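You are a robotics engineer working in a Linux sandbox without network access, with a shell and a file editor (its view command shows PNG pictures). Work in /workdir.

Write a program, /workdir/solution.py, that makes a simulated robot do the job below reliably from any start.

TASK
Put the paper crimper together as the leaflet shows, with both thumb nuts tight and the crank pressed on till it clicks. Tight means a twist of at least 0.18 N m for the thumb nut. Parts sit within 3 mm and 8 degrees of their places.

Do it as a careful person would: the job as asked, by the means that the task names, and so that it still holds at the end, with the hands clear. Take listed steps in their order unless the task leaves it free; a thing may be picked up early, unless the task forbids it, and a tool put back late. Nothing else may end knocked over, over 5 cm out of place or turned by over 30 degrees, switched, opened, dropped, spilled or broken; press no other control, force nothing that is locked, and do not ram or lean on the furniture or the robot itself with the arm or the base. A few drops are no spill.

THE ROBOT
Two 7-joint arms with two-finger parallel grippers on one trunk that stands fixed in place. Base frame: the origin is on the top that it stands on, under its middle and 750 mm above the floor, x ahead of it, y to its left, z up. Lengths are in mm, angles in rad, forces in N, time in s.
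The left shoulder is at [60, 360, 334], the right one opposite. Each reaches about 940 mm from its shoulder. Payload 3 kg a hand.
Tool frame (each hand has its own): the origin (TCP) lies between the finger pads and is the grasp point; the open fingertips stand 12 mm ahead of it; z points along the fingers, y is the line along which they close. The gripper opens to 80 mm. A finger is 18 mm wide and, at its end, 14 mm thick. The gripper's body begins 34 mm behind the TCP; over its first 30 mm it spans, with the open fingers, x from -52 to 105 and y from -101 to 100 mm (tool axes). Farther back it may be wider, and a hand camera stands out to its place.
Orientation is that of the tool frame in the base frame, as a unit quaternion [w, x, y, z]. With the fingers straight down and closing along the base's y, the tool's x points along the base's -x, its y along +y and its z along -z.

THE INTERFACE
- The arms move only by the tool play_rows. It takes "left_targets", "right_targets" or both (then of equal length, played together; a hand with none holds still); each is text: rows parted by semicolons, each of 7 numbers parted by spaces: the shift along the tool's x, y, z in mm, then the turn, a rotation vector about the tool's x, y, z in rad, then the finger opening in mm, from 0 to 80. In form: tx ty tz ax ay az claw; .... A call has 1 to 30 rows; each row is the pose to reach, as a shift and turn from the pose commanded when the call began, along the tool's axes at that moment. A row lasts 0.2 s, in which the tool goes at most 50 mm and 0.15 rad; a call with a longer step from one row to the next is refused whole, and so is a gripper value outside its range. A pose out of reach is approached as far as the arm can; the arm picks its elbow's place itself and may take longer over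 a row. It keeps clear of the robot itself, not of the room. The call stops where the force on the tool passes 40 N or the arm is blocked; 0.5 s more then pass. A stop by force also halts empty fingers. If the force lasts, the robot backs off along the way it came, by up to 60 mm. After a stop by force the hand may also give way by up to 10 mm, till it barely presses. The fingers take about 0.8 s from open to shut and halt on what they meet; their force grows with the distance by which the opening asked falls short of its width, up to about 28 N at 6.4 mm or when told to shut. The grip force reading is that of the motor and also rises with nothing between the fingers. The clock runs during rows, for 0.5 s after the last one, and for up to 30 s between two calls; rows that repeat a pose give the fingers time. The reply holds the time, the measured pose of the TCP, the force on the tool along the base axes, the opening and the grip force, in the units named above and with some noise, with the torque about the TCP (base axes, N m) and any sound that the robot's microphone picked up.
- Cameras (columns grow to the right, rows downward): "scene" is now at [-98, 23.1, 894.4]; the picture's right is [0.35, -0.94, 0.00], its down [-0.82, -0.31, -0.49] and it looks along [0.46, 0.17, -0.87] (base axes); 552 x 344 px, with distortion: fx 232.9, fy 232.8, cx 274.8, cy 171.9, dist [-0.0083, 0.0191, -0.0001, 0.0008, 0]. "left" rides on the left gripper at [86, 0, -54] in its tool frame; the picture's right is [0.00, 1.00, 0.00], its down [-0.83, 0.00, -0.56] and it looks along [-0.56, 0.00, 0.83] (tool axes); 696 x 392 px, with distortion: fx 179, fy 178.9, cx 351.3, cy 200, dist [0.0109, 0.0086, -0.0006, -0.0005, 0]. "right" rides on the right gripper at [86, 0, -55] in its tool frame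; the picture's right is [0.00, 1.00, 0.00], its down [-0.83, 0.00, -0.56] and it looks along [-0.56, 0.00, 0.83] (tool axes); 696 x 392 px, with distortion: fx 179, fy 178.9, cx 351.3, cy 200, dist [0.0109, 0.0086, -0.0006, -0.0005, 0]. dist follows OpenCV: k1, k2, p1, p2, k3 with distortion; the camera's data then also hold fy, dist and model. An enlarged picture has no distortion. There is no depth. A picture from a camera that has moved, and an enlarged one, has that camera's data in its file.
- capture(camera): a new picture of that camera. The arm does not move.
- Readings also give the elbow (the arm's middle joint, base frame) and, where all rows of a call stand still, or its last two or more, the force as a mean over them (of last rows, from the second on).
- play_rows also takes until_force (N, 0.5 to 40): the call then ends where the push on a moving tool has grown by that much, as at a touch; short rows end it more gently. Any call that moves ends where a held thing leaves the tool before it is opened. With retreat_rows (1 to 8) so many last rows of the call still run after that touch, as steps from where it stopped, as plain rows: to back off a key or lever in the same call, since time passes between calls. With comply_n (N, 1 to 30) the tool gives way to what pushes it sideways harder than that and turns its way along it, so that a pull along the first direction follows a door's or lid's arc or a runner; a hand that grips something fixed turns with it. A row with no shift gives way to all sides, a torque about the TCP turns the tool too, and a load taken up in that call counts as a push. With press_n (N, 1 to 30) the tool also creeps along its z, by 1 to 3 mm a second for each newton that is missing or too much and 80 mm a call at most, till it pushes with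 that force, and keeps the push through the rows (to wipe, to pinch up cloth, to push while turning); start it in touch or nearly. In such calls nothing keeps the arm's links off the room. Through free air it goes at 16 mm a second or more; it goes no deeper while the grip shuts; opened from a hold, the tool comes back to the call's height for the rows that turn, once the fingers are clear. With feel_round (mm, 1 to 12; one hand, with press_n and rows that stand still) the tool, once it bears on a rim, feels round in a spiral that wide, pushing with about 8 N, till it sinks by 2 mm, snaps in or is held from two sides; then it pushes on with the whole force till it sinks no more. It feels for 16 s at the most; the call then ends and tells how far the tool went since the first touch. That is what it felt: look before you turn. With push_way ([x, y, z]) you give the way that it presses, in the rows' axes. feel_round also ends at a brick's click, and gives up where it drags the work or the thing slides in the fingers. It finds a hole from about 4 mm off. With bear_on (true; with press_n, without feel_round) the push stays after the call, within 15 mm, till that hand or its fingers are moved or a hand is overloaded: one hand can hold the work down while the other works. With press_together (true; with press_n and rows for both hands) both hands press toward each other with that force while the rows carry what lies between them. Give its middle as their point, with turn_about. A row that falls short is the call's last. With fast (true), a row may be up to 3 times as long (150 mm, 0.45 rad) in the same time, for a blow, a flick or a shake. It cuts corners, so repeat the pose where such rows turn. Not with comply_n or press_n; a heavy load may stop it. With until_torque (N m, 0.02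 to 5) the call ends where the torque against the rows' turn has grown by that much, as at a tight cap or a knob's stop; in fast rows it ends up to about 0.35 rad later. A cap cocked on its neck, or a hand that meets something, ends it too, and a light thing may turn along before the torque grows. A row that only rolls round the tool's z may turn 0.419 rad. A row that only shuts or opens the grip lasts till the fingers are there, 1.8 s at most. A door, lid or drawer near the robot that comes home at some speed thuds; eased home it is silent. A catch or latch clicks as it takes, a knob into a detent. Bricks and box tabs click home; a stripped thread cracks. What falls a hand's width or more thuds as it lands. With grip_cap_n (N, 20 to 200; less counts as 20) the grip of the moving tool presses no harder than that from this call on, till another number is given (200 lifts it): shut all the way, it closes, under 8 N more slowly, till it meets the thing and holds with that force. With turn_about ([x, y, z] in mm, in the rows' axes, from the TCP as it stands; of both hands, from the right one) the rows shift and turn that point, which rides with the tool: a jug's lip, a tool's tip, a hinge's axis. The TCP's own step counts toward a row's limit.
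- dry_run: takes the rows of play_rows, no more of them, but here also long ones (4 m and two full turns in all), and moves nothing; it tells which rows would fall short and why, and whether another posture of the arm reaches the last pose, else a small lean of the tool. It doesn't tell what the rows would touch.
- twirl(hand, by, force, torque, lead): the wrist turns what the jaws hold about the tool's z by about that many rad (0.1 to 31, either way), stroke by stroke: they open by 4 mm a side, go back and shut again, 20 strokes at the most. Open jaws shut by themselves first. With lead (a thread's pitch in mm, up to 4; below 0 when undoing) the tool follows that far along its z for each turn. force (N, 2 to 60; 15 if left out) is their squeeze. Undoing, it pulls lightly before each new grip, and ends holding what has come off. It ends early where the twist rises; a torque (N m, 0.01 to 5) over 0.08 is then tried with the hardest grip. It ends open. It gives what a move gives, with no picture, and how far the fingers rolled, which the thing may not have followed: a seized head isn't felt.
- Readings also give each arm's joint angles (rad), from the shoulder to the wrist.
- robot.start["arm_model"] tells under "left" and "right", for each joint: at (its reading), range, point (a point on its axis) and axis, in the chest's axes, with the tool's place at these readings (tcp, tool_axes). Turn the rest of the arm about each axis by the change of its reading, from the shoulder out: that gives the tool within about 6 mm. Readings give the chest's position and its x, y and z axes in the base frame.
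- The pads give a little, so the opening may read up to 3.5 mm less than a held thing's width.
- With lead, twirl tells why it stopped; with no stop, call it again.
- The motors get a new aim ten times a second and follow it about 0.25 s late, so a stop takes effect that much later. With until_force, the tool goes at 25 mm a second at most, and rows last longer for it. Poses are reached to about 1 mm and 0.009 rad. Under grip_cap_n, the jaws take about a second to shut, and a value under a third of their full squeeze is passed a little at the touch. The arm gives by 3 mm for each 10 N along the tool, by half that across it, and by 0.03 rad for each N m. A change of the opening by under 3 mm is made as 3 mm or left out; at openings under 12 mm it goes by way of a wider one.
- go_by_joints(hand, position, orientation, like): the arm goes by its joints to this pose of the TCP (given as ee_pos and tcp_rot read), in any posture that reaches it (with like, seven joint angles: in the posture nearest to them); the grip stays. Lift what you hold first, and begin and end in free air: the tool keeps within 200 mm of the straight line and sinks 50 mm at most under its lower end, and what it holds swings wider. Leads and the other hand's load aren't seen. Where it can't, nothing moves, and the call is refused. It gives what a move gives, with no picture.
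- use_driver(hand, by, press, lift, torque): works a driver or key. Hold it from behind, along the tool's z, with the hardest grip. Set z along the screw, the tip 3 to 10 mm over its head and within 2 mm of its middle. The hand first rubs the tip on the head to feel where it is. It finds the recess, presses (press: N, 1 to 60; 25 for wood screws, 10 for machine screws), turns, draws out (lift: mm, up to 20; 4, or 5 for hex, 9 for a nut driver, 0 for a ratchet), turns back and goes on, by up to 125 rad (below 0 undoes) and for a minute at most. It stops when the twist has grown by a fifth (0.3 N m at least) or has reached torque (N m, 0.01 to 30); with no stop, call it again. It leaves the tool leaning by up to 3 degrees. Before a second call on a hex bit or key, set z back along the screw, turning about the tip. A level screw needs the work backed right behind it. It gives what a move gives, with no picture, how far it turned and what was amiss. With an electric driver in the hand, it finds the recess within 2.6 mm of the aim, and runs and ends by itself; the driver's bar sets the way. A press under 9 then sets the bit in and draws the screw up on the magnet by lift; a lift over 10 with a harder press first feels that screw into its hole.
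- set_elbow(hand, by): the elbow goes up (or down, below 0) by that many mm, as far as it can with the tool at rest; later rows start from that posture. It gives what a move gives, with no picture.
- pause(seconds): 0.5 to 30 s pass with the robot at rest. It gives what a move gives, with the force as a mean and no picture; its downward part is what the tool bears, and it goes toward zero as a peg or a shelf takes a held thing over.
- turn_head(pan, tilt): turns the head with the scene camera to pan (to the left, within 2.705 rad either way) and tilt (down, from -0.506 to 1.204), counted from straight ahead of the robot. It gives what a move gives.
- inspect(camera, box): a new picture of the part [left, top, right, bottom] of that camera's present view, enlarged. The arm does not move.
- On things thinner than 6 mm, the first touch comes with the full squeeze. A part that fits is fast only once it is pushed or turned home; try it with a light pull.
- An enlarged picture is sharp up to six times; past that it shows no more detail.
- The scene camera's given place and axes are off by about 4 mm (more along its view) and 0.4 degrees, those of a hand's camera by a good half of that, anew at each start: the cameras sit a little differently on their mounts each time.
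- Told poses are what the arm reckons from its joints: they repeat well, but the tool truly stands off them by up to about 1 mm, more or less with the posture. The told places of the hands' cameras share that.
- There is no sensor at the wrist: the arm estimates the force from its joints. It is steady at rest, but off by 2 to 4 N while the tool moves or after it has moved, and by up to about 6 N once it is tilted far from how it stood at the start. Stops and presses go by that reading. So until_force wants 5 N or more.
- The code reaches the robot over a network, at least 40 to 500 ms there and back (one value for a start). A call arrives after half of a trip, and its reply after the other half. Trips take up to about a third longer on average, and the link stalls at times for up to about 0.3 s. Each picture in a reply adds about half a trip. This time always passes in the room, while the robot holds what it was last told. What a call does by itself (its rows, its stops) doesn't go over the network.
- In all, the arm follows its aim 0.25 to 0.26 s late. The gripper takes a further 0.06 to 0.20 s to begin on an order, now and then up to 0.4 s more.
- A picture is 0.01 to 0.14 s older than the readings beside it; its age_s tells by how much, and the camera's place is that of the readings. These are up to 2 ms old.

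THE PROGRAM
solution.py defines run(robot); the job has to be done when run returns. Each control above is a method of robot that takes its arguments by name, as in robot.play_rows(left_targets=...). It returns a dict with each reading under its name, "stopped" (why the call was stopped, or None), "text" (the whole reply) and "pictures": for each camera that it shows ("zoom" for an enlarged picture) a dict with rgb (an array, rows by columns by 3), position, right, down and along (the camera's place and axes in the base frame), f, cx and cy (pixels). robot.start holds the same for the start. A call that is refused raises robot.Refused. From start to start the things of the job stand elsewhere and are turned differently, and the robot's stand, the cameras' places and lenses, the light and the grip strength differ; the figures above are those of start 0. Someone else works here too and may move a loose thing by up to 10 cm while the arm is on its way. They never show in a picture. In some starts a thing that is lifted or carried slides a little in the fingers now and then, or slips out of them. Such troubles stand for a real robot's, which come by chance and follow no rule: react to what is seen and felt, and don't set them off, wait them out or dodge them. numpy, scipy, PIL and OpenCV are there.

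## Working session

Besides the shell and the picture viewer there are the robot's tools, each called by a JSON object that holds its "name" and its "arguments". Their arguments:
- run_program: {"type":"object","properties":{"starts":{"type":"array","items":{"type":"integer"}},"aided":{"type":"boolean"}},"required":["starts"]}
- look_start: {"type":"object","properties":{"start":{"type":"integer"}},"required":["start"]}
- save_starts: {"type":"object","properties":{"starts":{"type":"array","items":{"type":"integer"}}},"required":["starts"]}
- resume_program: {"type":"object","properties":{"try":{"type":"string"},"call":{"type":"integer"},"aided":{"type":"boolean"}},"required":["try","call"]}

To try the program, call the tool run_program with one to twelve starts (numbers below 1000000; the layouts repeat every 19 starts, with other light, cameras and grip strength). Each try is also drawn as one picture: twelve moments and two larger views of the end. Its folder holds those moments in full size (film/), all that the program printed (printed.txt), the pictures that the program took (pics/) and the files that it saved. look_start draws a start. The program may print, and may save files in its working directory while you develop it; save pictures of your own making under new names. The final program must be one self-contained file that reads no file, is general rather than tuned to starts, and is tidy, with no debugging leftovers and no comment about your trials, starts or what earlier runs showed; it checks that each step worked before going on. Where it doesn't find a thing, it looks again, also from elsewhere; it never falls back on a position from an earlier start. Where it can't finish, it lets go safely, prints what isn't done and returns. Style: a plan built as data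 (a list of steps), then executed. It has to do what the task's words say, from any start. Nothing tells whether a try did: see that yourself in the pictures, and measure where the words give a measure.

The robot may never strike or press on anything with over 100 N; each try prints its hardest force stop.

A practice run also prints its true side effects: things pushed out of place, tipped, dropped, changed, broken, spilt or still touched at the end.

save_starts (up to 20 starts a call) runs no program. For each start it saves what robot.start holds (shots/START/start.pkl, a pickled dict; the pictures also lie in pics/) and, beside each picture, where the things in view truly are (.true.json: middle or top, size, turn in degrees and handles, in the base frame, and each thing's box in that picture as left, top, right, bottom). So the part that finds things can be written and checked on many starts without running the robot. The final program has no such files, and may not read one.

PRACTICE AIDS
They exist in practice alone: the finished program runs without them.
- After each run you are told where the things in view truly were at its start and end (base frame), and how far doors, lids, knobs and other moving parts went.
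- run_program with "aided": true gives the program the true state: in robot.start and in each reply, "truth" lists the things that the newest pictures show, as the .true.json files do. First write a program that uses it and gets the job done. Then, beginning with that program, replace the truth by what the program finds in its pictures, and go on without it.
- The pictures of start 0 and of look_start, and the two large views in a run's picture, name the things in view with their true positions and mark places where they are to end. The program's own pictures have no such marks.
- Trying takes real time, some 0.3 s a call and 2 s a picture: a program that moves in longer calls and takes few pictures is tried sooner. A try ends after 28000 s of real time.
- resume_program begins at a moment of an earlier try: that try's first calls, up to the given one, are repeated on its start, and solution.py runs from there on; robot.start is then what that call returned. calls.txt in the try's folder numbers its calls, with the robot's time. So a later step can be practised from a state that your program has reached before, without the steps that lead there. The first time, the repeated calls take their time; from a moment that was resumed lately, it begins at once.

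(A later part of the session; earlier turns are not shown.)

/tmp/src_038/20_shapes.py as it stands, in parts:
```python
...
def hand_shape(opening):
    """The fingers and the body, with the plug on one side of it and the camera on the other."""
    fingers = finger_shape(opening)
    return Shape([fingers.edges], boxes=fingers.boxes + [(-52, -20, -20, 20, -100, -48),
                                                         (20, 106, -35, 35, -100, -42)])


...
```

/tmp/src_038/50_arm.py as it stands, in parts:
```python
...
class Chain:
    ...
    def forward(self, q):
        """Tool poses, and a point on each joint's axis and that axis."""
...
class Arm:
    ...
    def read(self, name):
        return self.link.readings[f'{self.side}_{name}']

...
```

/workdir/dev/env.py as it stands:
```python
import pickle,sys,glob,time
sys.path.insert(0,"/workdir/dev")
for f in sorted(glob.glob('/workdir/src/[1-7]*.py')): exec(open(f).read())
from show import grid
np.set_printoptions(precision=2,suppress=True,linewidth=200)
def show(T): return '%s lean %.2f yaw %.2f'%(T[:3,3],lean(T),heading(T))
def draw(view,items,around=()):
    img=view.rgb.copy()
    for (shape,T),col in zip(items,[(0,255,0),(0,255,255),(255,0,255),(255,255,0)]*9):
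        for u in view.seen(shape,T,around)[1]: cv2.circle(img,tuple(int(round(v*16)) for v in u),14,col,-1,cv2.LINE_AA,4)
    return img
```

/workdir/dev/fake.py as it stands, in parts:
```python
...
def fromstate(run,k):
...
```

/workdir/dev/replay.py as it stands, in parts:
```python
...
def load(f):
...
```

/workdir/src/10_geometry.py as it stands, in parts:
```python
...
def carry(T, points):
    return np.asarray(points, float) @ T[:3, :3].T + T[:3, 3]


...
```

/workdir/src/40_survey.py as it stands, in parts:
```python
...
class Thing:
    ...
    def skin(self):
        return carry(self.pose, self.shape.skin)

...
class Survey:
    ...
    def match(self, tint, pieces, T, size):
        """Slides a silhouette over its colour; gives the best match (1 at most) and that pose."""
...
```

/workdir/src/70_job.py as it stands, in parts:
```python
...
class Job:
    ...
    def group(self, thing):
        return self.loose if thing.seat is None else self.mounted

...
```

View /workdir/dev/out.jpg

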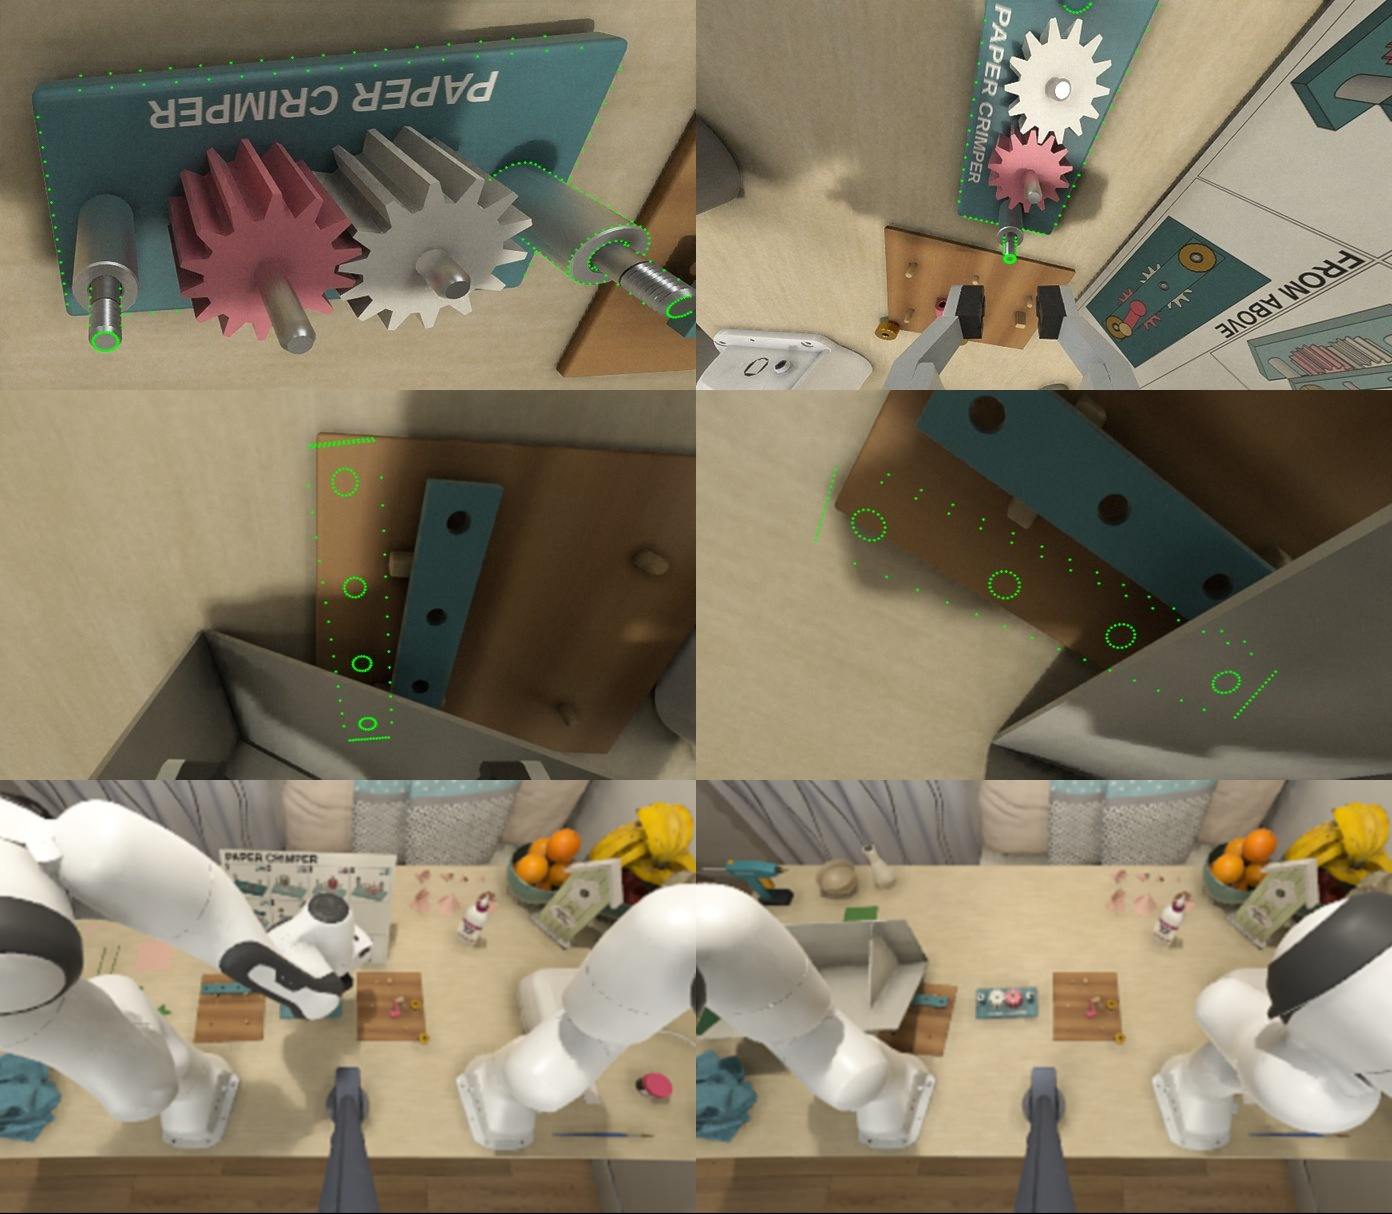

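```bash
cd /workdir && cat > dev/t46.py <<'EOF'
exec(open('dev/fake.py').read())
import re,os
rows=[]
for run in sorted(sum([glob.glob('runs/%s*'%p) for p in sys.argv[1:]],[])):
    name=run[5:]
    if not os.path.exists(run+'/state_03.pkl'): continue
    job=fromstate(name,3); lf=next((t for t in job.loose if t.kind=='leaflet'),None)
    if lf is None: continue
    dur={}; prev=0
    for l in open(run+'/calls.txt'):
        w=l.split()
        try: dur[int(w[0])]=float(w[1])-prev; prev=float(w[1])
        except: pass
    last={'l':None,'r':None}
    for l in open(run+'/trace.txt'):
        m=re.match(r'   (\d+) t\d+ (go_b|play) (.*) -> ([lr]) (\[.*?\])',l)
        if not m: continue
        s=m.group(4); arm=job.arms['left' if s=='l' else 'right']; p=np.array(eval(m.group(5)))
        if m.group(2)=='go_b':
            q=np.array(eval(re.search(r'like=(\[.*?\])',l).group(1)))
            if last[s] is not None:
                q0,p0=last[s]; T0=arm.chain.forward(q0[None])[0][0]
                if norm(T0[:3,3]-p0)<120:
                    Ts=arm.chain.forward(np.linspace(q0,q,25))[0]; P=Ts[:,:3,3]; d=P[-1]-P[0]
                    u=np.clip((P-P[0])@d/max(d@d,1),0,1); dev=norm(P-P[0]-u[:,None]*d,axis=1).max()
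                    gaps=np.array([cdist(carry(T,hand_shape(70).skin[::3]),lf.skin[::2]).min() if T[0,3]>250 else 300 for T in Ts])
                    rows.append((name,int(m.group(1)),dev,P[:,0].max(),P[:,0].max()-max(P[0,0],P[-1,0]),gaps.min(),min(gaps[0],gaps[-1]),min(P[0,2],P[-1,2])-P[:,2].min(),np.abs(q-q0).max(),dur.get(int(m.group(1)),0)))
            last[s]=(q,p)
        elif last[s] is not None: last[s]=(last[s][0],p)
pickle.dump(rows,open('/tmp/routes_%s.pk'%sys.argv[1],'wb'))
EOF
export OMP_NUM_THREADS=1; (timeout 550 python3 dev/t46.py 040 036 & timeout 550 python3 dev/t46.py 038 037; wait); python3 - <<'EOF'
import pickle,numpy as np
rows=pickle.load(open('/tmp/routes_040.pk','rb'))+pickle.load(open('/tmp/routes_038.pk','rb'))
A=np.array([r[2:] for r in rows]); print(len(A))
print('dev>200',(A[:,0]>200).sum(),'dev>150',(A[:,0]>150).sum(),'sink>50',(A[:,5]>50).sum(), 'maxx>450',(A[:,1]>450).sum(),'>500',(A[:,1]>500).sum())
print('name call dev maxx bulge gap endgap sink dq dur')
for r in sorted([r for r in rows if r[5]<r[6]-8],key=lambda r:r[5])[:25]: print(r[0],r[1],*['%.0f'%x for x in r[2:8]],'%.2f %.1f'%r[8:])
print()
for r in sorted(rows,key=lambda r:-r[2])[:25]: print(r[0],r[1],*['%.0f'%x for x in r[2:8]],'%.2f %.1f'%r[8:])
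EOF
```

```text
4174
dev>200 160 dev>150 877 sink>50 6 maxx>450 779 >500 223
name call dev maxx bulge gap endgap sink dq dur
040_start10 439 341 619 329 1 101 0 2.16 14.6
040_start10 336 348 628 338 1 96 0 2.16 13.2
040_start10 406 346 625 335 1 99 0 2.16 14.0
040_start10 472 346 625 335 1 99 0 2.16 13.8
040_start10 373 342 622 331 2 101 0 2.16 13.7
040_start10 303 346 626 336 2 100 0 2.16 12.6
040_start10 270 344 624 333 2 100 0 2.16 13.2
040_start12 557 186 491 172 2 108 0 1.80 4.1
037_start13 40 98 467 47 3 70 0 2.38 4.1
036_start47 556 188 486 180 4 113 0 1.79 3.7
038_start18 785 203 503 192 4 103 0 1.73 4.0
037_start12 635 188 490 176 4 112 0 1.73 4.3
038_start18 306 268 507 216 7 300 0 2.21 4.2
036_start47 253 243 578 212 7 158 0 1.79 3.8
037_start15 668 190 487 182 9 107 0 1.72 3.9
040_start15 550 192 487 186 9 110 0 1.72 4.1
036_start47 287 187 527 162 11 104 0 1.96 3.5
040_start16 295 190 486 184 12 106 0 1.84 3.6
036_start47 490 219 556 190 13 150 0 1.75 3.7
038_start19 598 203 475 185 13 105 0 1.94 3.8
036_start40 550 188 491 175 13 104 0 1.77 3.6
038_start25 17 134 469 103 13 59 0 1.61 3.5
040_start7 586 191 490 182 14 106 0 1.74 4.0
036_start53 589 190 486 183 14 117 0 1.76 3.9
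040_start5 227 106 465 40 14 98 0 1.21 3.1

040_start10 336 348 628 338 1 96 0 2.16 13.2
040_start10 303 346 626 336 2 100 0 2.16 12.6
040_start10 406 346 625 335 1 99 0 2.16 14.0
040_start10 472 346 625 335 1 99 0 2.16 13.8
040_start10 270 344 624 333 2 100 0 2.16 13.2
040_start10 373 342 622 331 2 101 0 2.16 13.7
040_start10 439 341 619 329 1 101 0 2.16 14.6
038_start18 686 333 615 325 27 199 0 2.28 5.0
038_start18 228 317 610 312 19 172 0 2.13 4.2
036_start47 241 308 600 301 26 217 0 2.09 4.3
038_start18 258 304 599 296 24 175 0 2.22 4.4
036_start46 127 298 593 290 20 153 0 2.04 4.2
037_start1 136 293 526 235 23 300 0 2.24 4.4
036_start53 210 287 583 278 23 158 0 2.04 4.3
038_start9 178 287 521 231 54 300 0 2.04 4.1
040_start4 140 286 519 229 23 300 0 2.04 4.0
038_start9 107 284 520 230 46 300 0 2.03 4.0
036_start40 235 282 530 239 27 300 0 2.13 4.1
038_start19 295 279 564 274 16 146 0 2.08 4.2
036_start53 277 279 574 273 28 200 0 2.15 4.4
037_start15 344 276 570 270 31 223 0 2.07 4.5
040_start12 85 272 545 255 35 158 0 2.15 4.6
038_start18 306 268 507 216 7 300 0 2.21 4.2
040_start4 361 266 500 209 50 300 0 2.05 4.0
038_start9 471 266 500 209 45 300 0 2.08 4.1
```

```bash
cd /workdir && sed -n '/STEP 4/,$p' runs/040_start13/trace.txt | grep -v "go_b\|turn pan\|capture\|dry_run" | grep -v "^      \(base\|leaflet\|fittings\|roller board\|crank\|thumb\|sleeve\|bridge\|idler\)" | cut -c1-230 | head -90
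```

```text
STEP 4 drive roller on the pink pin call 111 t 165.5
 GRASP drive roller ('right', 'grip', [0], 'w', 46, 'cant', 0, 'cost 0.5', 'direct', True, '[234.99 116.08  39.87]', '[ 0.01  0.01 -1.  ]') 0.4s
   116 t180 play right_t=2 rows ..0 0 0 0 0 0 70 -> r [365.7, -569.5, 418.6] F [0.1, 0.2, 0.0] Tz 0.09 w 69.5 
   119 t186 play right_t=3 rows ..0 0 0 0 0 1.22 70 -> r [234.9, 116.3, 136.3] F [0.1, -0.4, -0.2] Tz 0.18 w 69.5 
   121 t187 play right_t=3 rows ..0 0 0 0 0 -1.22 70 -> r [234.6, 116.2, 136.5] F [0.4, 0.1, -1.1] Tz 0.07 w 69.5 
 LOCATE o012_drive_roller True [234.76 116.81   4.86] lean 0.0 yaw 9.9 moved [-0.47  0.34 -1.02] sup 0.72 mid [234.8 116.8  36.5] TRUE [234.0, 117.0, 38.0] yaw 87.0 tilt 0  0.4s
 LOCATE o013_bridge True [311.84 194.21  18.17] lean 0.0 yaw 89.5 moved [0.66 0.34 0.39] sup 0.47 mid [311.8 194.2  22.2] TRUE [310.0, 195.0, 22.0] yaw -90.0 tilt 0  9.0s
 GRASP drive roller ('right', 'grip', [0], 'w', 46, 'cant', 0, 'cost 0.1', 'direct', True, '[234.76 116.81  38.86]', '[-0.  0. -1.]') 0.2s
   123 t198 play right_t=2 rows ..0 0 0 0 0 0 53 -> r [234.8, 116.0, 136.4] F [-0.2, -0.6, -1.5] Tz 0.15 w 52.5 
 STILL True  drive roller [-0.32 -0.32  0.01] across 0.4 sup 0.94
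   127 t201 play right_t=1 rows ..-0 0 40 0 0 0 53 -> r [234.7, 117.2, 93.5] F [-0.5, -0.6, 0.2] Tz 0.24 w 52.5 
   128 t205 play right_t=13 rows ..-0 -0 55 0 0 0 53 until_f=10 -> r [234.6, 116.7, 38.3] F [-0.2, -0.4, -0.6] Tz 0.23 w 52.5 
   129 t206 play right_t=2 rows ..0 0 0 0 0 0 0 -> r [234.7, 116.9, 38.3] F [-0.1, -0.5, -0.4] Tz 0.23 w 45.8 
   130 t208 play right_t=3 rows ..-0 -0 -20 -0 -0 -0 0 -> r [234.5, 116.5, 58.0] F [0.1, 0.3, -1.4] Tz 0.0 w 45.8 
   131 t209 play right_t=4 rows ..-0 -0 -75.49 -0 0 -0 0 -> r [234.4, 116.0, 133.8] F [-0.2, -0.7, -0.9] Tz -0.06 w 16.0 ['stopped in row 4 (right hand): the held thing left the tool; the commanded pose is now the measured one']
 SETBACK the drive roller is no longer in the hand
 STOCK o014_survey missing []
      drive roller [234.82 114.74   5.9 ] lean 0.5 yaw 9.8 mid [234.7 114.5  37.5] TRUE [234.0, 115.0, 38.0] yaw 87.0 tilt 0
 CHAOS unseen crank [ 213.73 -314.34    8.95]
 STOCK o015_survey missing []
      drive roller [234.82 114.74   5.9 ] lean 0.5 yaw 9.8 mid [234.7 114.5  37.5] TRUE [234.0, 115.0, 38.0] yaw 87.0 tilt 0
 GRASP drive roller ('left', 'grip', [9], 'w', 46, 'cant', 0, 'cost 1.4', 'direct', True, '[234.5  111.71  44.22]', '[ 0.03  0.46 -0.89]') 1.8s
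   152 t238 play left_ta=2 rows ..0 0 0 0 0 0 70 -> l [259.8, -40.4, 288.8] F [1.1, 1.0, 0.1] Tz 0.0 w 69.8 
   154 t241 play left_ta=3 rows ..0 0 0 0 0 -1.22 70 -> l [264.7, 97.3, 130.0] F [0.9, -0.1, 1.1] Tz 0.16 w 69.8 
   156 t243 play left_ta=3 rows ..0 0 0 0 0 1.22 70 -> l [264.0, 97.3, 129.8] F [0.8, 1.6, 1.1] Tz 0.37 w 69.8 
 LOCATE o016_drive_roller True [232.88 115.98   5.05] lean 0.0 yaw 10.0 moved [-1.94  1.24 -0.85] sup 0.79 mid [232.9 116.   36.6] TRUE [234.0, 115.0, 38.0] yaw 87.0 tilt 0  0.4s
 LOCATE o017_bridge True [310.13 196.63  16.72] lean 0.0 yaw 90.1 moved [-1.05  2.75 -1.05] sup 0.64 mid [310.1 196.6  20.7] TRUE [310.0, 195.0, 22.0] yaw -90.0 tilt 0  0.4s
 GRASP drive roller ('right', 'grip', [3], 'w', 46, 'cant', 0, 'cost 1.4', 'direct', True, '[232.33 117.29  42.42]', '[ 0.12 -0.28 -0.95]') 1.7s
   162 t260 play right_t=2 rows ..0 0 0 0 0 0 70 -> r [366.1, -569.7, 418.8] F [-0.9, -0.8, 0.0] Tz 0.0 w 70.2 
   165 t266 play right_t=3 rows ..0 0 0 0 0 1.22 70 -> r [232.7, 116.2, 135.5] F [-0.4, -0.1, -0.4] Tz 0.12 w 70.2 
   167 t267 play right_t=3 rows ..0 0 0 0 0 -1.22 70 -> r [233.1, 116.1, 135.8] F [-0.3, -1.1, 0.1] Tz 0.14 w 70.2 
 LOCATE o018_drive_roller True [234.43 114.93   4.71] lean 0.0 yaw 9.6 moved [ 1.55 -1.05 -0.33] sup 0.75 mid [234.4 114.9  36.3] TRUE [234.0, 115.0, 38.0] yaw 87.0 tilt 0  0.1s
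 LOCATE o019_bridge True [312.07 194.53  17.57] lean 0.0 yaw 89.5 moved [ 1.95 -2.1   0.84] sup 0.49 mid [312.1 194.5  21.6] TRUE [310.0, 195.0, 22.0] yaw -90.0 tilt 0  8.0s
 GRASP drive roller ('right', 'grip', [3], 'w', 46, 'cant', 0, 'cost 0.9', 'direct', True, '[233.89 116.24  42.09]', '[ 0.12 -0.29 -0.95]') 0.5s
   169 t277 play right_t=2 rows ..0 0 0 0 0 0 53 -> r [233.0, 116.0, 135.7] F [-0.1, -1.0, -0.6] Tz 0.09 w 53.2 
 STILL True  drive roller [-0.11 -0.41  0.02] across 0.4 sup 0.95
   173 t280 play right_t=1 rows ..-0 0 40 0 0 -0 53 -> r [228.0, 131.9, 93.8] F [0.0, 0.1, -0.3] Tz 0.25 w 53.2 
   174 t283 play right_t=13 rows ..0 -0 55 -0 0 0 53 until_f=10 -> r [234.0, 116.4, 40.9] F [-0.7, -0.9, -0.1] Tz 0.36 w 53.2 
   175 t285 play right_t=2 rows ..0 0 0 0 0 0 0 -> r [234.2, 116.4, 41.1] F [-0.4, -1.3, 0.2] Tz 0.31 w 45.8 
   176 t286 play right_t=3 rows ..6.18 -0 -19.02 -0 0 -0 0 -> r [234.1, 116.5, 61.1] F [-0.6, -1.2, -0.8] Tz 0.07 w 45.8 
   177 t288 play right_t=4 rows ..23.27 -0 -71.6 -0 -0 -0 0 -> r [233.8, 115.9, 137.3] F [-0.2, 0.2, -1.0] Tz 0.16 w 45.8 
 SETBACK the drive roller is no longer in the hand
 STOCK o020_survey missing []
      drive roller [325.37 -52.62  21.9 ] lean 87.2 yaw 80.2 mid [356.9 -52.4  23.5] TRUE [343.0, -65.0, 24.0] yaw 178.0 tilt 90
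 CHAOS unseen sleeve [ 354.17 -100.86    9.08]
 STOCK o021_survey missing []
      drive roller [325.37 -52.62  21.9 ] lean 87.2 yaw 80.2 mid [356.9 -52.4  23.5] TRUE [343.0, -65.0, 24.0] yaw 178.0 tilt 90
 GRASP drive roller None 0.1s
   199 t316 play left_ta=3 rows ..0 0 0 0 0 -1.22 70 -> l [356.8, -52.3, 121.5] F [0.0, 1.0, -1.4] Tz 0.14 w 69.8 
   201 t317 play left_ta=3 rows ..0 0 0 0 0 1.22 70 -> l [356.6, -52.4, 122.0] F [0.1, -0.2, 1.0] Tz -0.08 w 69.8 
 LOCATE o022_drive_roller False [325.37 -52.62  21.9 ] lean 87.2 yaw 80.2 moved [0. 0. 0.] sup 0.22 mid [356.9 -52.4  23.5] TRUE [343.0, -65.0, 24.0] yaw 178.0 tilt 90 onbase [42.09 59.93 22.29] lean 87.2 yaw 170.8 11.1s
 SETBACK the drive roller is not where it was seen
 STOCK o023_survey missing []
      drive roller [325.4  -52.03  21.93] lean 87.2 yaw 81.1 mid [357.  -51.7  23.4] TRUE [343.0, -65.0, 24.0] yaw 178.0 tilt 90
 GRASP drive roller None 0.1s
   217 t353 play left_ta=3 rows ..0 0 0 0 0 -1.22 70 -> l [356.8, -52.1, 122.3] F [0.2, 0.3, 1.1] Tz 0.06 w 69.8 
   219 t354 play left_ta=3 rows ..0 0 0 0 0 1.22 70 -> l [357.3, -51.9, 122.1] F [0.0, -0.9, -0.4] Tz -0.02 w 69.8 
 LOCATE o024_drive_roller True [342.2  -69.51  22.79] lean 90.3 yaw 179.0 moved [ 16.8  -17.48   0.86] sup 0.58 mid [343.2 -37.9  22.6] TRUE [343.0, -65.0, 24.0] yaw 178.0 tilt 90 onbase [58.87 76.84 23.09] lean 90.0 yaw -91.6 2.6
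 LOCATE o025_sleeve True [ 355.98 -119.47    7.67] lean 89.4 yaw -85.6 moved [ 1.64  0.78 -3.37] sup 0.59 mid [ 354.5 -100.     7.9] TRUE [355.0, -100.0, 8.0] yaw 4.0 tilt 90  0.3s
 GRASP drive roller ('left', 'grip', [27], 'w', 36, 'cant', 0, 'cost 7.6', 'direct', False, '[346.18 -51.52  41.37]', '[-0.18 -0.   -0.98]') 0.3s
   221 t359 play left_ta=2 rows ..0 0 0 0 0 0 43 -> l [357.1, -52.0, 122.1] F [-0.2, -0.7, -0.3] Tz -0.05 w 42.8 
 STILL True  drive roller [-0.09  0.5   0.02] across 0.5 sup 0.36
   225 t362 play left_ta=1 rows ..0 0 40 0 -0 -0 43 -> l [355.8, -51.2, 94.1] F [-0.6, 1.4, 1.3] Tz 0.14 w 42.8 
   226 t365 play left_ta=13 rows ..-0 0 55 0 -0 -0 43 until_f=10 -> l [346.0, -51.4, 39.8] F [0.9, 1.3, 1.0] Tz 0.38 w 42.8 
   227 t367 play left_ta=2 rows ..0 0 0 0 0 0 0 -> l [346.0, -51.4, 40.0] F [0.8, 1.3, 0.9] Tz 0.4 w 35.8 
   228 t368 play left_ta=3 rows ..3.58 -0.12 -19.68 0 0 -0 0 -> l [345.9, -51.0, 59.7] F [0.8, 0.0, -0.7] Tz -0.01 w 35.8 
   229 t370 play left_ta=4 rows ..14.6 -0.49 -80.34 -0 -0 0 0 -> l [346.2, -51.1, 142.3] F [1.0, -0.2, 0.0] Tz 0.03 w 35.8 
 GRASP drive roller ('left', 'grip', [29], 'w', 36, 'cant', 0, 'cost 7.9', 'direct', False, '[ 222.49 -212.28   49.27]', '[ 0.05 -0.06 -1.  ]') 1.0s
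 GRASP drive roller ('left', 'grip', [29], 'w', 36, 'cant', 0, 'cost 7.9', 'direct', False, '[ 240.73 -214.43   45.95]', '[-0.36  0.01 -0.93]') 0.6s
 GRASP drive roller ('left', 'grip', [20], 'w', 48, 'cant', 0, 'cost 7.9', 'direct', False, '[ 228.4  -201.45   35.62]', '[-0.5   0.17 -0.85]') 1.0s
 GRASP drive roller ('left', 'grip', [20], 'w', 48, 'cant', 0, 'cost 7.9', 'direct', False, '[ 231.43 -199.05   35.52]', '[-0.21  0.51 -0.83]') 0.9s
 GRASP drive roller ('left', 'grip', [29], 'w', 36, 'cant', 0, 'cost 8.1', 'direct', False, '[ 237.51 -188.87   49.27]', '[-0.05  0.06 -1.  ]') 0.6s
 GRASP drive roller ('left', 'grip', [29], 'w', 36, 'cant', 0, 'cost 7.9', 'direct', False, '[ 306.41 -262.96   49.27]', '[-0.01 -0.08 -1.  ]') 0.6s
 GRASP drive roller ('right', 'grip', [16], 'w', 46, 'cant', 10, 'cost 6.1', 'direct', True, '[ 320.04 -253.72   33.98]', '[ 0.17 -0.81 -0.57]') 1.5s
 GRASP drive roller ('left', 'grip', [20], 'w', 48, 'cant', 0, 'cost 7.9', 'direct', False, '[ 228.25 -200.06   35.62]', '[-0.23  0.47 -0.85]') 1.2s
 GRASP drive roller ('left', 'grip', [29], 'w', 36, 'cant', 0, 'cost 7.9', 'direct', False, '[167.79 -84.25  39.95]', '[-0.25  0.26 -0.93]') 0.5s
 GRASP drive roller ('left', 'grip', [29], 'w', 36, 'cant', 0, 'cost 8.0', 'direct', False, '[ 308.29 -252.49   49.27]', '[-0.06 -0.05 -1.  ]') 0.7s
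 GRASP drive roller ('right', 'grip', [15], 'w', 46, 'cant', 0, 'cost 5.7', 'direct', True, '[ 319.96 -266.28   33.98]', '[-0.    0.81 -0.58]') 1.4s
 GRASP drive roller ('left', 'grip', [24], 'w', 48, 'cant', 0, 'cost 8.3', 'direct', False, '[ 234.6  -199.65   36.43]', '[ 0.   -0.18 -0.98]') 0.8s
 GRASP drive roller ('left', 'grip', [29], 'w', 36, 'cant', 0, 'cost 8.1', 'direct', False, '[177.51 -55.15  43.27]', '[-0.05  0.06 -1.  ]') 0.5s
 GRASP drive roller ('left', 'grip', [28], 'w', 36, 'cant', 0, 'cost 8.9', 'direct', False, '[175.48 -53.54  42.9 ]', '[ 0.17  0.   -0.99]') 0.6s
 GRASP drive roller ('left', 'grip', [28], 'w', 36, 'cant', 0, 'cost 8.3', 'direct', False, '[164.52 -80.18  42.9 ]', '[-0.17 -0.   -0.99]') 0.4s
 GRASP drive roller ('left', 'grip', [20], 'w', 48, 'cant', 0, 'cost 8.1', 'direct', False, '[168.47 -65.43  29.52]', '[-0.51 -0.21 -0.83]') 0.4s
 GRASP drive roller ('left', 'grip', [29], 'w', 36, 'cant', 0, 'cost 8.0', 'direct', False, '[ 247.39 -202.78   45.95]', '[-0.26 -0.25 -0.93]') 0.6s
 GRASP drive roller ('right', 'grip', [29], 'w', 36, 'cant', 0, 'cost 8.5', 'direct', False, '[183.86 -56.12  39.95]', '[-0.01 -0.36 -0.93]') 0.4s
 GRASP drive roller ('left', 'grip', [24], 'w', 48, 'cant', 0, 'cost 8.3', 'direct', False, '[ 324.51 -261.74   36.31]', '[ 0.01  0.27 -0.96]') 0.7s
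 GRASP drive roller ('right', 'grip', [22], 'w', 48, 'cant', 0, 'cost 7.6', 'direct', False, '[247.09 200.64  35.52]', '[ 0.21  0.51 -0.83]') 1.4s
 GRASP drive roller ('left', 'grip', [29], 'w', 36, 'cant', 0, 'cost 8.0', 'direct', False, '[187.39 -69.07  39.95]', '[-0.26 -0.25 -0.93]') 0.4s
 GRASP drive roller ('left', 'grip', [17], 'w', 46, 'cant', -10, 'cost 4.8', 'direct', True, '[244.96 194.29  33.98]', '[ 0.17  0.8  -0.58]') 1.3s
   231 t397 play left_ta=5 rows ..-13.29 0.53 73.81 0 0 -0 0 -> l [317.1, -246.2, 73.0] F [1.5, 0.6, -0.4] Tz 0.1 w 35.8 
```

```bash
cd /workdir && sed -n '/STEP 7/,$p' runs/040_start19/trace.txt | grep -v "turn pan\|capture\|dry_run" | grep -v "^      \(base\|leaflet\|fittings\|roller board\|crank\|thumb\|sleeve\|drive\|idler\)" | cut -c1-250 | head -75
```

```text
STEP 7 bridge over the posts and shafts call 201 t 309.3
 GRASP bridge ('right', 'grip', [0], 'w', 28, 'cant', 0, 'cost 1.9', 'direct', True, '[309.63 293.83  33.06]', '[ 0. -0. -1.]') 0.5s
   202 t313 go_b like=[-0.29, -1.1, 0.27, 2.67, 0.23, 1.56, 0.19] positio=[300.0, 330.0, 415.6] -> l [299.9, 330.2, 415.5] F [0.4, -0.6, -0.9] Tz 0.3 w 26.6 
   203 t315 go_b like=[-0.9, -0.6, 0.0, 2.42, 0.0, 1.32, 0.0] positio=[290.33, 650.16, 418.78] -> l [290.3, 650.6, 418.6] F [0.9, -1.2, 0.5] Tz 0.38 w 26.6 
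   204 t319 go_b like=[-2.55, -0.2, 0.0, 2.15, 0.0, 1.6, 0.0] positio=[-275.21, 585.29, 368.66] -> l [-275.3, 585.4, 368.3] F [1.9, 1.9, 0.2] Tz 0.26 w 26.6 
   205 t322 go_b like=[-0.6, -0.6, 0.0, 2.42, 0.0, 1.32, 0.0] positio=[365.74, -569.2, 419.11] -> r [366.2, -569.7, 419.3] F [0.8, -0.6, -0.3] Tz -0.08 w 25.2 
   206 t324 play right_t=2 rows ..0 0 0 0 0 0 70 -> r [366.4, -569.6, 419.4] F [0.4, -0.6, -0.1] Tz 0.01 w 69.5 
   207 t328 go_b like=[1.22, 0.56, -0.0, 1.56, 0.0, 1.02, 0.69] positio=[300.0, 293.82, 219.16] -> r [299.7, 293.7, 218.4] F [1.3, -1.5, -2.1] Tz -0.02 w 69.5 
   208 t329 go_b like=[1.21, 0.71, -0.0, 1.58, 0.0, 0.85, 0.68] positio=[309.63, 293.82, 121.72] -> r [310.4, 294.1, 122.5] F [0.1, -1.3, 0.3] Tz 0.16 w 69.5 
   209 t330 play right_t=3 rows ..0 0 0 0 0 -1.22 70 -> r [310.1, 293.8, 122.0] F [0.2, -0.9, 0.2] Tz -0.27 w 69.5 
   211 t332 play right_t=3 rows ..0 0 0 0 0 1.22 70 -> r [309.9, 293.9, 122.1] F [2.2, -1.5, -3.0] Tz -0.08 w 69.5 
 LOCATE o030_bridge True [308.86 295.23  17.51] lean 0.0 yaw 89.8 moved [-0.77  1.41 -1.05] sup 0.62 mid [308.9 295.2  21.5] TRUE [310.0, 295.0, 22.0] yaw -90.0 tilt 0  0.1s
 GRASP bridge ('right', 'grip', [0], 'w', 28, 'cant', 0, 'cost 1.4', 'direct', True, '[308.86 295.23  32.01]', '[ 0.  0. -1.]') 0.5s
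   213 t334 play right_t=2 rows ..0 0 0 0 0 0 35 -> r [309.8, 293.5, 121.6] F [2.2, -1.6, -2.7] Tz -0.16 w 35.6 
   214 t336 go_b like=[1.19, 0.71, 0.02, 1.57, -0.02, 0.86, -0.35] positio=[308.86, 295.23, 126.17] -> r [309.6, 295.2, 126.1] F [-0.7, -1.3, -1.0] Tz 0.04 w 35.6 
 STILL True  bridge [ 0.05 -0.44  0.01] across 0.4 sup 0.60
   217 t338 play right_t=1 rows ..-0 0.04 40 0 -0 0 35 -> r [309.4, 294.9, 86.8] F [0.4, -1.0, -0.7] Tz 0.15 w 35.6 
   218 t341 play right_t=13 rows ..-0 0 55 -0 0 -0 35 until_f=10 -> r [309.4, 294.6, 31.5] F [2.2, -0.6, 1.0] Tz 0.25 w 35.6 
   219 t342 play right_t=2 rows ..0 0 0 0 0 0 0 -> r [309.3, 294.7, 31.6] F [2.1, -0.8, 1.5] Tz 0.25 w 27.4 
   220 t344 play right_t=3 rows ..-0 -0 -20 -0 -0 0 0 -> r [308.8, 295.0, 51.4] F [3.5, -0.9, -0.8] Tz 0.03 w 27.4 
   221 t345 play right_t=3 rows ..-0 -0 -62.63 -0 -0 -0 0 -> r [308.5, 294.8, 113.1] F [0.4, -1.2, -2.1] Tz -0.11 w 27.4 
   222 t347 go_b like=[1.18, 0.21, -0.02, 2.45, 0.01, 0.48, -0.42] positio=[253.71, 84.45, 114.09] -> r [253.7, 84.1, 113.9] F [1.7, -0.4, -1.6] Tz 0.05 w 27.4 
   223 t349 play right_t=3 rows ..0 0 0 0 0 1.22 0 -> r [254.2, 84.1, 114.7] F [-0.2, -2.8, -1.6] Tz -0.05 w 27.4 
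   225 t350 play right_t=3 rows ..0 0 0 0 0 -1.22 0 -> r [254.1, 84.5, 113.8] F [2.9, -1.3, -1.3] Tz 0.01 w 27.0 
 LOCATE o031_base True [252.89  83.99  -0.03] lean 0.0 yaw -89.8 moved [-0.79 -0.98 -0.03] sup 0.74 mid [252.9  84.   37.8] TRUE [254.0, 84.0, 38.0] yaw -89.0 tilt 0  0.2s
 CHAOS hold
 SETBACK fault: hold
   227 t354 go_b like=[1.13, -0.02, 0.03, 2.41, -0.0, 0.75, -0.41] positio=[253.74, 85.08, 219.16] -> r [254.3, 84.6, 219.9] F [2.9, -2.9, -1.3] Tz 0.02 w 0.0 ['heard: thud', 'stopped (right hand): the held thing left the tool; the commanded pose is 
 SETBACK the bridge is no longer in the hand
   228 t358 go_b like=[-0.9, -0.6, 0.0, 2.42, 0.0, 1.32, 0.0] positio=[290.26, -650.2, 419.11] -> r [290.6, -650.4, 419.0] F [1.9, -0.2, -1.5] Tz -0.05 w 0.0 
   229 t361 go_b like=[-2.55, -0.2, 0.0, 2.15, 0.0, 1.6, 0.0] positio=[-275.27, -585.22, 369.0] -> r [-275.5, -584.8, 369.6] F [4.8, 1.0, 0.0] Tz 0.16 w 0.0 
 STOCK o032_survey missing ['bridge']
   238 t371 go_b like=[-0.6, -0.6, 0.0, 2.42, 0.0, 1.32, 0.0] positio=[365.79, 569.14, 418.78] -> l [366.5, 568.7, 419.1] F [-0.6, -0.4, -0.4] Tz 0.18 w 26.6 
   239 t374 go_b like=[1.11, -0.25, -0.0, 2.46, -0.0, 0.93, -2.03] positio=[260.0, -40.0, 288.9] -> l [259.4, -40.4, 289.0] F [-0.6, -0.3, 1.9] Tz 0.22 w 26.6 
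 STOCK o033_survey missing ['bridge']
   246 t380 go_b like=[-0.9, -0.6, 0.0, 2.42, 0.0, 1.32, 0.0] positio=[290.33, 650.16, 418.78] -> l [289.6, 649.8, 418.9] F [1.2, -1.5, 1.8] Tz 0.23 w 26.6 
   247 t384 go_b like=[-2.55, -0.2, 0.0, 2.15, 0.0, 1.6, 0.0] positio=[-275.21, 585.29, 368.66] -> l [-275.6, 585.1, 368.2] F [-0.5, 0.5, 0.4] Tz 0.12 w 26.6 
   248 t388 go_b like=[-0.6, -0.6, 0.0, 2.42, 0.0, 1.32, 0.0] positio=[365.74, -569.2, 419.11] -> r [366.4, -568.8, 418.7] F [0.8, -1.3, 0.1] Tz 0.15 w 0.0 
   249 t392 go_b like=[1.11, -0.25, -0.0, 2.46, -0.0, 0.93, -2.03] positio=[260.0, 40.0, 289.16] -> r [260.4, 39.9, 289.4] F [2.7, -1.2, -0.2] Tz -0.02 w 0.0 
 STOCK o034_survey missing ['bridge']
 SETBACK no bridge is to be seen
   256 t397 go_b like=[-0.9, -0.6, 0.0, 2.42, 0.0, 1.32, 0.0] positio=[290.26, -650.2, 419.11] -> r [290.8, -650.8, 419.2] F [2.0, -1.6, 0.3] Tz 0.16 w 0.0 
   257 t401 go_b like=[-2.55, -0.2, 0.0, 2.15, 0.0, 1.6, 0.0] positio=[-275.27, -585.22, 369.0] -> r [-274.9, -584.6, 368.6] F [0.4, 1.0, -0.4] Tz -0.02 w 0.0 
 STOCK o035_survey missing ['bridge']
   266 t410 go_b like=[-0.6, -0.6, 0.0, 2.42, 0.0, 1.32, 0.0] positio=[365.79, 569.14, 418.78] -> l [365.7, 568.5, 418.6] F [-0.8, 0.3, 0.3] Tz 0.34 w 26.6 
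   267 t414 go_b like=[1.11, -0.25, -0.0, 2.46, -0.0, 0.93, -2.03] positio=[260.0, -40.0, 288.9] -> l [259.7, -39.9, 288.2] F [0.1, -0.1, 0.9] Tz 0.42 w 26.6 
 STOCK o036_survey missing ['bridge']
   274 t420 go_b like=[-0.9, -0.6, 0.0, 2.42, 0.0, 1.32, 0.0] positio=[290.33, 650.16, 418.78] -> l [289.5, 649.9, 418.5] F [2.0, -0.9, -0.9] Tz 0.27 w 26.6 
   275 t423 go_b like=[-2.55, -0.2, 0.0, 2.15, 0.0, 1.6, 0.0] positio=[-275.21, 585.29, 368.66] -> l [-275.3, 585.5, 368.7] F [0.8, 0.2, -0.2] Tz 0.36 w 26.6 
   276 t427 go_b like=[-0.6, -0.6, 0.0, 2.42, 0.0, 1.32, 0.0] positio=[365.74, -569.2, 419.11] -> r [366.7, -569.4, 419.4] F [1.6, -2.0, -0.1] Tz 0.04 w 0.0 
   277 t431 go_b like=[1.11, -0.25, -0.0, 2.46, -0.0, 0.93, -2.03] positio=[260.0, 40.0, 289.16] -> r [260.0, 39.9, 289.1] F [1.0, -2.9, -0.3] Tz 0.17 w 0.0 
 STOCK o037_survey missing ['bridge']
 SETBACK no bridge is to be seen
   284 t436 go_b like=[-0.9, -0.6, 0.0, 2.42, 0.0, 1.32, 0.0] positio=[290.26, -650.2, 419.11] -> r [290.8, -650.6, 419.4] F [2.1, 1.6, 0.3] Tz 0.06 w 0.0 
   285 t440 go_b like=[-2.55, -0.2, 0.0, 2.15, 0.0, 1.6, 0.0] positio=[-275.27, -585.22, 369.0] -> r [-275.2, -585.6, 369.3] F [1.8, -0.2, -2.9] Tz -0.06 w 0.0 
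 STOCK o038_survey missing ['bridge']
   294 t450 go_b like=[-0.6, -0.6, 0.0, 2.42, 0.0, 1.32, 0.0] positio=[365.79, 569.14, 418.78] -> l [365.8, 569.2, 418.9] F [-1.2, 0.3, 0.0] Tz 0.27 w 26.6 
   295 t453 go_b like=[1.11, -0.25, -0.0, 2.46, -0.0, 0.93, -2.03] positio=[260.0, -40.0, 288.9] -> l [260.2, -40.2, 288.6] F [0.6, 0.8, 0.6] Tz 0.41 w 26.6 
 STOCK o039_survey missing ['bridge']
   302 t459 go_b like=[-0.9, -0.6, 0.0, 2.42, 0.0, 1.32, 0.0] positio=[290.33, 650.16, 418.78] -> l [290.5, 650.2, 418.9] F [1.1, -0.7, 0.1] Tz 0.25 w 26.6 
   303 t463 go_b like=[-2.55, -0.2, 0.0, 2.15, 0.0, 1.6, 0.0] positio=[-275.21, 585.29, 368.66] -> l [-275.5, 585.6, 368.4] F [0.7, 2.0, -0.1] Tz 0.23 w 26.6 
   304 t466 go_b like=[-0.6, -0.6, 0.0, 2.42, 0.0, 1.32, 0.0] positio=[365.74, -569.2, 419.11] -> r [365.8, -569.2, 418.9] F [1.6, 0.0, -1.3] Tz -0.08 w 0.0 
   305 t470 go_b like=[1.11, -0.25, -0.0, 2.46, -0.0, 0.93, -2.03] positio=[260.0, 40.0, 289.16] -> r [260.3, 39.9, 288.9] F [3.3, -0.7, -0.5] Tz 0.16 w 0.0 
 STOCK o040_survey missing ['bridge']
 SETBACK no bridge is to be seen
   312 t476 go_b like=[-0.9, -0.6, 0.0, 2.42, 0.0, 1.32, 0.0] positio=[290.26, -650.2, 419.11] -> r [290.4, -650.7, 418.9] F [1.1, 0.1, -1.3] Tz 0.05 w 0.0 
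   313 t479 go_b like=[-2.55, -0.2, 0.0, 2.15, 0.0, 1.6, 0.0] positio=[-275.27, -585.22, 369.0] -> r [-275.0, -585.3, 369.2] F [0.1, 0.3, 0.2] Tz 0.05 w 0.0 
 STOCK o041_survey missing ['bridge']
   322 t489 go_b like=[-0.6, -0.6, 0.0, 2.42, 0.0, 1.32, 0.0] positio=[365.79, 569.14, 418.78] -> l [366.1, 568.7, 418.2] F [-1.2, 0.2, 0.9] Tz 0.49 w 26.6 
   323 t493 go_b like=[1.11, -0.25, -0.0, 2.46, -0.0, 0.93, -2.03] positio=[260.0, -40.0, 288.9] -> l [259.2, -40.4, 289.1] F [2.7, -0.8, 1.0] Tz 0.45 w 26.6 
 STOCK o042_survey missing ['bridge']
   330 t498 go_b like=[-0.9, -0.6, 0.0, 2.42, 0.0, 1.32, 0.0] positio=[290.33, 650.16, 418.78] -> l [290.2, 650.2, 419.0] F [1.3, -0.8, 0.9] Tz 0.37 w 26.6 
   331 t502 go_b like=[-2.55, -0.2, 0.0, 2.15, 0.0, 1.6, 0.0] positio=[-275.21, 585.29, 368.66] -> l [-275.4, 585.0, 368.2] F [-0.6, 1.8, 0.0] Tz 0.24 w 26.6 
   332 t506 go_b like=[-0.6, -0.6, 0.0, 2.42, 0.0, 1.32, 0.0] positio=[365.74, -569.2, 419.11] -> r [366.7, -569.9, 419.6] F [-0.7, 0.8, 1.1] Tz 0.16 w 0.0 
   333 t509 go_b like=[1.11, -0.25, -0.0, 2.46, -0.0, 0.93, -2.03] positio=[260.0, 40.0, 289.16] -> r [260.1, 39.5, 289.0] F [-0.5, -0.4, 0.2] Tz 0.24 w 0.0 
```

```bash
cd /workdir && sed -n '/   229 t370/,$p' runs/040_start13/trace.txt | grep -v "go_b\|turn pan\|capture\|dry_run" | grep -v "^      \(base\|leaflet\|fittings\|roller board\|crank\|thumb\|sleeve\|bridge\|idler\)" | awk '/GRASP/{g=$0; n++; next} {if(n){print g " (x" n ")"; n=0} print}' | cut -c1-230 | head -90
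```

```text
   229 t370 play left_ta=4 rows ..14.6 -0.49 -80.34 -0 -0 0 0 -> l [346.2, -51.1, 142.3] F [1.0, -0.2, 0.0] Tz 0.03 w 35.8 
 GRASP drive roller ('left', 'grip', [17], 'w', 46, 'cant', -10, 'cost 4.8', 'direct', True, '[244.96 194.29  33.98]', '[ 0.17  0.8  -0.58]') 1.3s (x22)
   231 t397 play left_ta=5 rows ..-13.29 0.53 73.81 0 0 -0 0 -> l [317.1, -246.2, 73.0] F [1.5, 0.6, -0.4] Tz 0.1 w 35.8 
   232 t401 play left_ta=14 rows ..-4.61 0.18 25.59 0 0 -0 0 until_f=10 -> l [317.1, -246.9, 46.5] F [0.8, -0.5, 0.0] Tz 0.12 w 35.8 
   233 t402 play left_ta=2 rows ..0 0 0 0 0 0 44.8 -> l [317.1, -246.9, 46.5] F [0.9, -0.4, 0.3] Tz 0.1 w 44.8 
   234 t403 play left_ta=3 rows ..0 0 -25 0 0 0 44.8 -> l [313.3, -246.1, 71.2] F [-1.0, 0.4, 0.3] Tz -0.07 w 44.8 
   235 t404 play left_ta=2 rows ..7.5 -0.3 -41.65 0 0 -0 44.8 -> l [312.7, -246.1, 113.8] F [0.8, 0.2, 1.0] Tz 0.1 w 44.8 
 GRASP drive roller ('right', 'grip', [15], 'w', 46, 'cant', 0, 'cost 5.9', 'direct', True, '[ 319.77 -266.75   32.57]', '[ 0.    0.81 -0.58]') 1.3s (x1)
   240 t420 play right_t=2 rows ..0 0 0 0 0 0 70 -> r [366.0, -569.4, 419.0] F [-1.1, 0.7, -0.1] Tz 0.16 w 69.8 
   243 t425 play right_t=2 rows ..0 0 0 0 0 0.79 70 -> r [354.3, -260.6, 122.0] F [-0.9, -0.2, 0.7] Tz 0.17 w 69.8 
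   245 t426 play right_t=2 rows ..0 0 0 0 0 -0.79 70 -> r [354.2, -260.6, 122.0] F [-0.2, 0.2, -0.1] Tz 0.19 w 69.8 
 LOCATE o026_drive_roller True [ 320.69 -230.     28.62] lean 89.4 yaw 177.6 moved [-0.2  -1.11 -0.66] sup 0.51 mid [ 319.3 -261.6   29. ] TRUE [320.0, -234.0, 30.0] yaw -2.0 tilt 90  10.0s
 LOCATE o027_thumb_nut True [ 277.48 -299.18    4.91] lean 2.7 yaw 95.3 moved [-2.3   0.86 -4.95] sup 0.62 mid [ 277.5 -299.5   12. ] TRUE [278.0, -299.0, 13.0] yaw 168.0 tilt 0  0.4s
 GRASP drive roller ('right', 'grip', [15], 'w', 46, 'cant', 0, 'cost 5.5', 'direct', True, '[ 319.2  -267.79   32.56]', '[ 0.01  0.8  -0.6 ]') 1.6s (x1)
   247 t440 play right_t=2 rows ..0 0 0 0 0 0 53 -> r [354.2, -260.7, 122.0] F [-0.1, 0.4, 0.6] Tz 0.2 w 52.8 
 STILL True  drive roller [0.69 1.   0.02] across 1.1 sup 0.57
   252 t444 play right_t=1 rows ..-0 -0 40 -0 0 0 53 -> r [318.6, -312.0, 64.2] F [0.0, 0.7, -1.4] Tz 0.13 w 52.8 
   253 t448 play right_t=13 rows ..-0 0 55 0 -0 -0 53 until_f=10 -> r [319.2, -267.6, 31.9] F [0.7, 0.3, -0.5] Tz 0.08 w 52.8 
   254 t449 play right_t=2 rows ..0 0 0 0 0 0 0 -> r [319.2, -267.7, 32.0] F [0.5, 0.4, -0.4] Tz 0.07 w 45.5 
   255 t450 play right_t=3 rows ..16.04 -0.8 -11.92 0 0 0 0 -> r [319.0, -267.9, 51.7] F [-0.6, 0.6, -1.8] Tz -0.13 w 45.5 
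   256 t452 play right_t=4 rows ..60.67 -3.04 -45.1 -0 -0 -0 0 -> r [319.1, -267.9, 127.3] F [0.9, 1.5, -0.9] Tz -0.01 w 45.5 
   257 t455 play right_t=12 rows ..41.82 1.71 57.8 0.26 -0 -1.28 0 -> r [324.2, -195.9, 126.6] F [-0.5, 0.4, -1.5] Tz 0.01 w 45.5 
   258 t458 play right_t=11 rows ..23.06 53.47 55.63 0.11 0.16 -1.19 0 -> r [309.2, -117.9, 130.8] F [-1.0, -0.5, -1.1] Tz -0.06 w 45.5 
   259 t461 play right_t=11 rows ..-40.14 63.99 54.78 -0.06 0.14 -1.18 0 -> r [267.6, -34.1, 138.1] F [0.3, -0.1, -0.6] Tz -0.03 w 45.5 
   260 t461 play right_t=1 rows ..0.4 -0 0.56 0 0 0 0 -> r [267.6, -34.0, 137.6] F [0.5, 0.0, -1.0] Tz 0.01 w 45.5 
   261 t463 play right_t=3 rows ..0 0 0 0 0 1.22 0 -> r [267.7, -34.1, 137.8] F [0.0, 0.2, -0.3] Tz -0.02 w 45.5 
   263 t464 play right_t=3 rows ..0 0 0 0 0 -1.22 0 -> r [267.8, -34.1, 137.2] F [-0.9, 0.5, -1.4] Tz -0.02 w 45.5 
 LOCATE o028_base True [265.39 -10.28  -0.52] lean 0.0 yaw -90.2 moved [-0.29  0.09 -0.52] sup 0.70 mid [265.4 -10.3  37.3] TRUE [265.0, -10.0, 38.0] yaw -90.0 tilt 0  0.1s
 CHAOS hold
 SETBACK fault: hold
   266 t470 play right_t=6 rows ..44.09 -0.18 60.67 -0 0 0 0 -> r [249.6, 202.0, 73.8] F [-1.7, -4.4, 15.5] Tz -0.02 w 45.5 
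   267 t471 play right_t=13 rows ..15.28 -0.06 21.03 0 -0 0 0 until_f=10 -> r [249.2, 202.0, 73.8] F [0.8, -0.1, 2.0] Tz 0.04 w 45.5 ["stopped in row 4 (right hand): the force on the tool changed by as much as was asked; the comma
   268 t472 play right_t=2 rows ..0 0 0 0 0 0 54.5 -> r [248.2, 201.2, 73.6] F [0.3, -0.1, 0.0] Tz 0.08 w 54.5 
   269 t473 play right_t=3 rows ..0 0 -25 0 -0 0 54.5 -> r [262.7, 205.2, 93.6] F [0.8, 0.4, -0.3] Tz -0.03 w 54.5 
   270 t474 play right_t=2 rows ..-19.79 0.01 -27.24 0 -0 0 54.5 -> r [262.4, 204.8, 127.0] F [-0.5, 0.1, 0.0] Tz -0.08 w 54.5 
 STOCK o029_survey missing []
      drive roller [260.77 206.56   6.21] lean 3.6 yaw 12.3 mid [258.9 205.8  37.7] TRUE [246.0, 201.0, 38.0] yaw -65.0 tilt 180
 GRASP drive roller ('right', 'grip', [9], 'w', 46, 'cant', 0, 'cost 1.6', 'direct', True, '[260.66 207.33  44.65]', '[-0.3  -0.26 -0.92]') 2.3s (x1)
   283 t496 play right_t=2 rows ..0 0 0 0 0 0 70 -> r [366.0, -569.1, 419.2] F [-0.5, -0.1, -1.1] Tz 0.12 w 70.5 
   286 t502 play right_t=3 rows ..0 0 0 0 0 -1.22 70 -> r [276.1, 235.5, 131.3] F [0.4, -0.2, -0.4] Tz 0.11 w 70.5 
   288 t504 play right_t=3 rows ..0 0 0 0 0 1.23 70 -> r [275.7, 235.3, 131.5] F [0.3, 0.4, -0.2] Tz 0.07 w 70.5 
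 LOCATE o030_drive_roller False [260.77 206.56   6.21] lean 3.6 yaw 12.3 moved [0. 0. 0.] sup 0.08 mid [258.9 205.8  37.7] TRUE [246.0, 201.0, 38.0] yaw -65.0 tilt 180  8.6s
 SETBACK the drive roller is not where it was seen
 STOCK o031_survey missing []
      drive roller [260.7  206.58   6.21] lean 3.5 yaw 12.3 mid [258.9 205.8  37.7] TRUE [246.0, 201.0, 38.0] yaw -65.0 tilt 180
 GRASP drive roller ('right', 'grip', [9], 'w', 46, 'cant', 0, 'cost 1.6', 'direct', True, '[260.69 207.33  44.64]', '[-0.31 -0.26 -0.92]') 2.3s (x1)
   304 t540 play right_t=3 rows ..0 0 0 0 0 -1.22 70 -> r [275.8, 235.5, 131.0] F [-0.3, 0.1, -0.8] Tz 0.13 w 70.5 
   306 t541 play right_t=3 rows ..0 0 0 0 0 1.22 70 -> r [276.2, 234.9, 130.6] F [0.6, -0.7, -0.3] Tz 0.04 w 70.5 
 LOCATE o032_drive_roller False [260.7  206.58   6.21] lean 3.5 yaw 12.3 moved [0. 0. 0.] sup 0.07 mid [258.9 205.8  37.7] TRUE [246.0, 201.0, 38.0] yaw -65.0 tilt 180  9.5s
 SETBACK the drive roller is not where it was seen
 STOCK o033_survey missing ['drive roller']
 STOCK o034_survey missing ['drive roller']
 STOCK o035_survey missing ['drive roller']
 SETBACK no drive roller is to be seen
 STOCK o036_survey missing ['drive roller']
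 STOCK o037_survey missing ['drive roller']
 STOCK o038_survey missing ['drive roller']
 SETBACK no drive roller is to be seen
END 366 638.5
```

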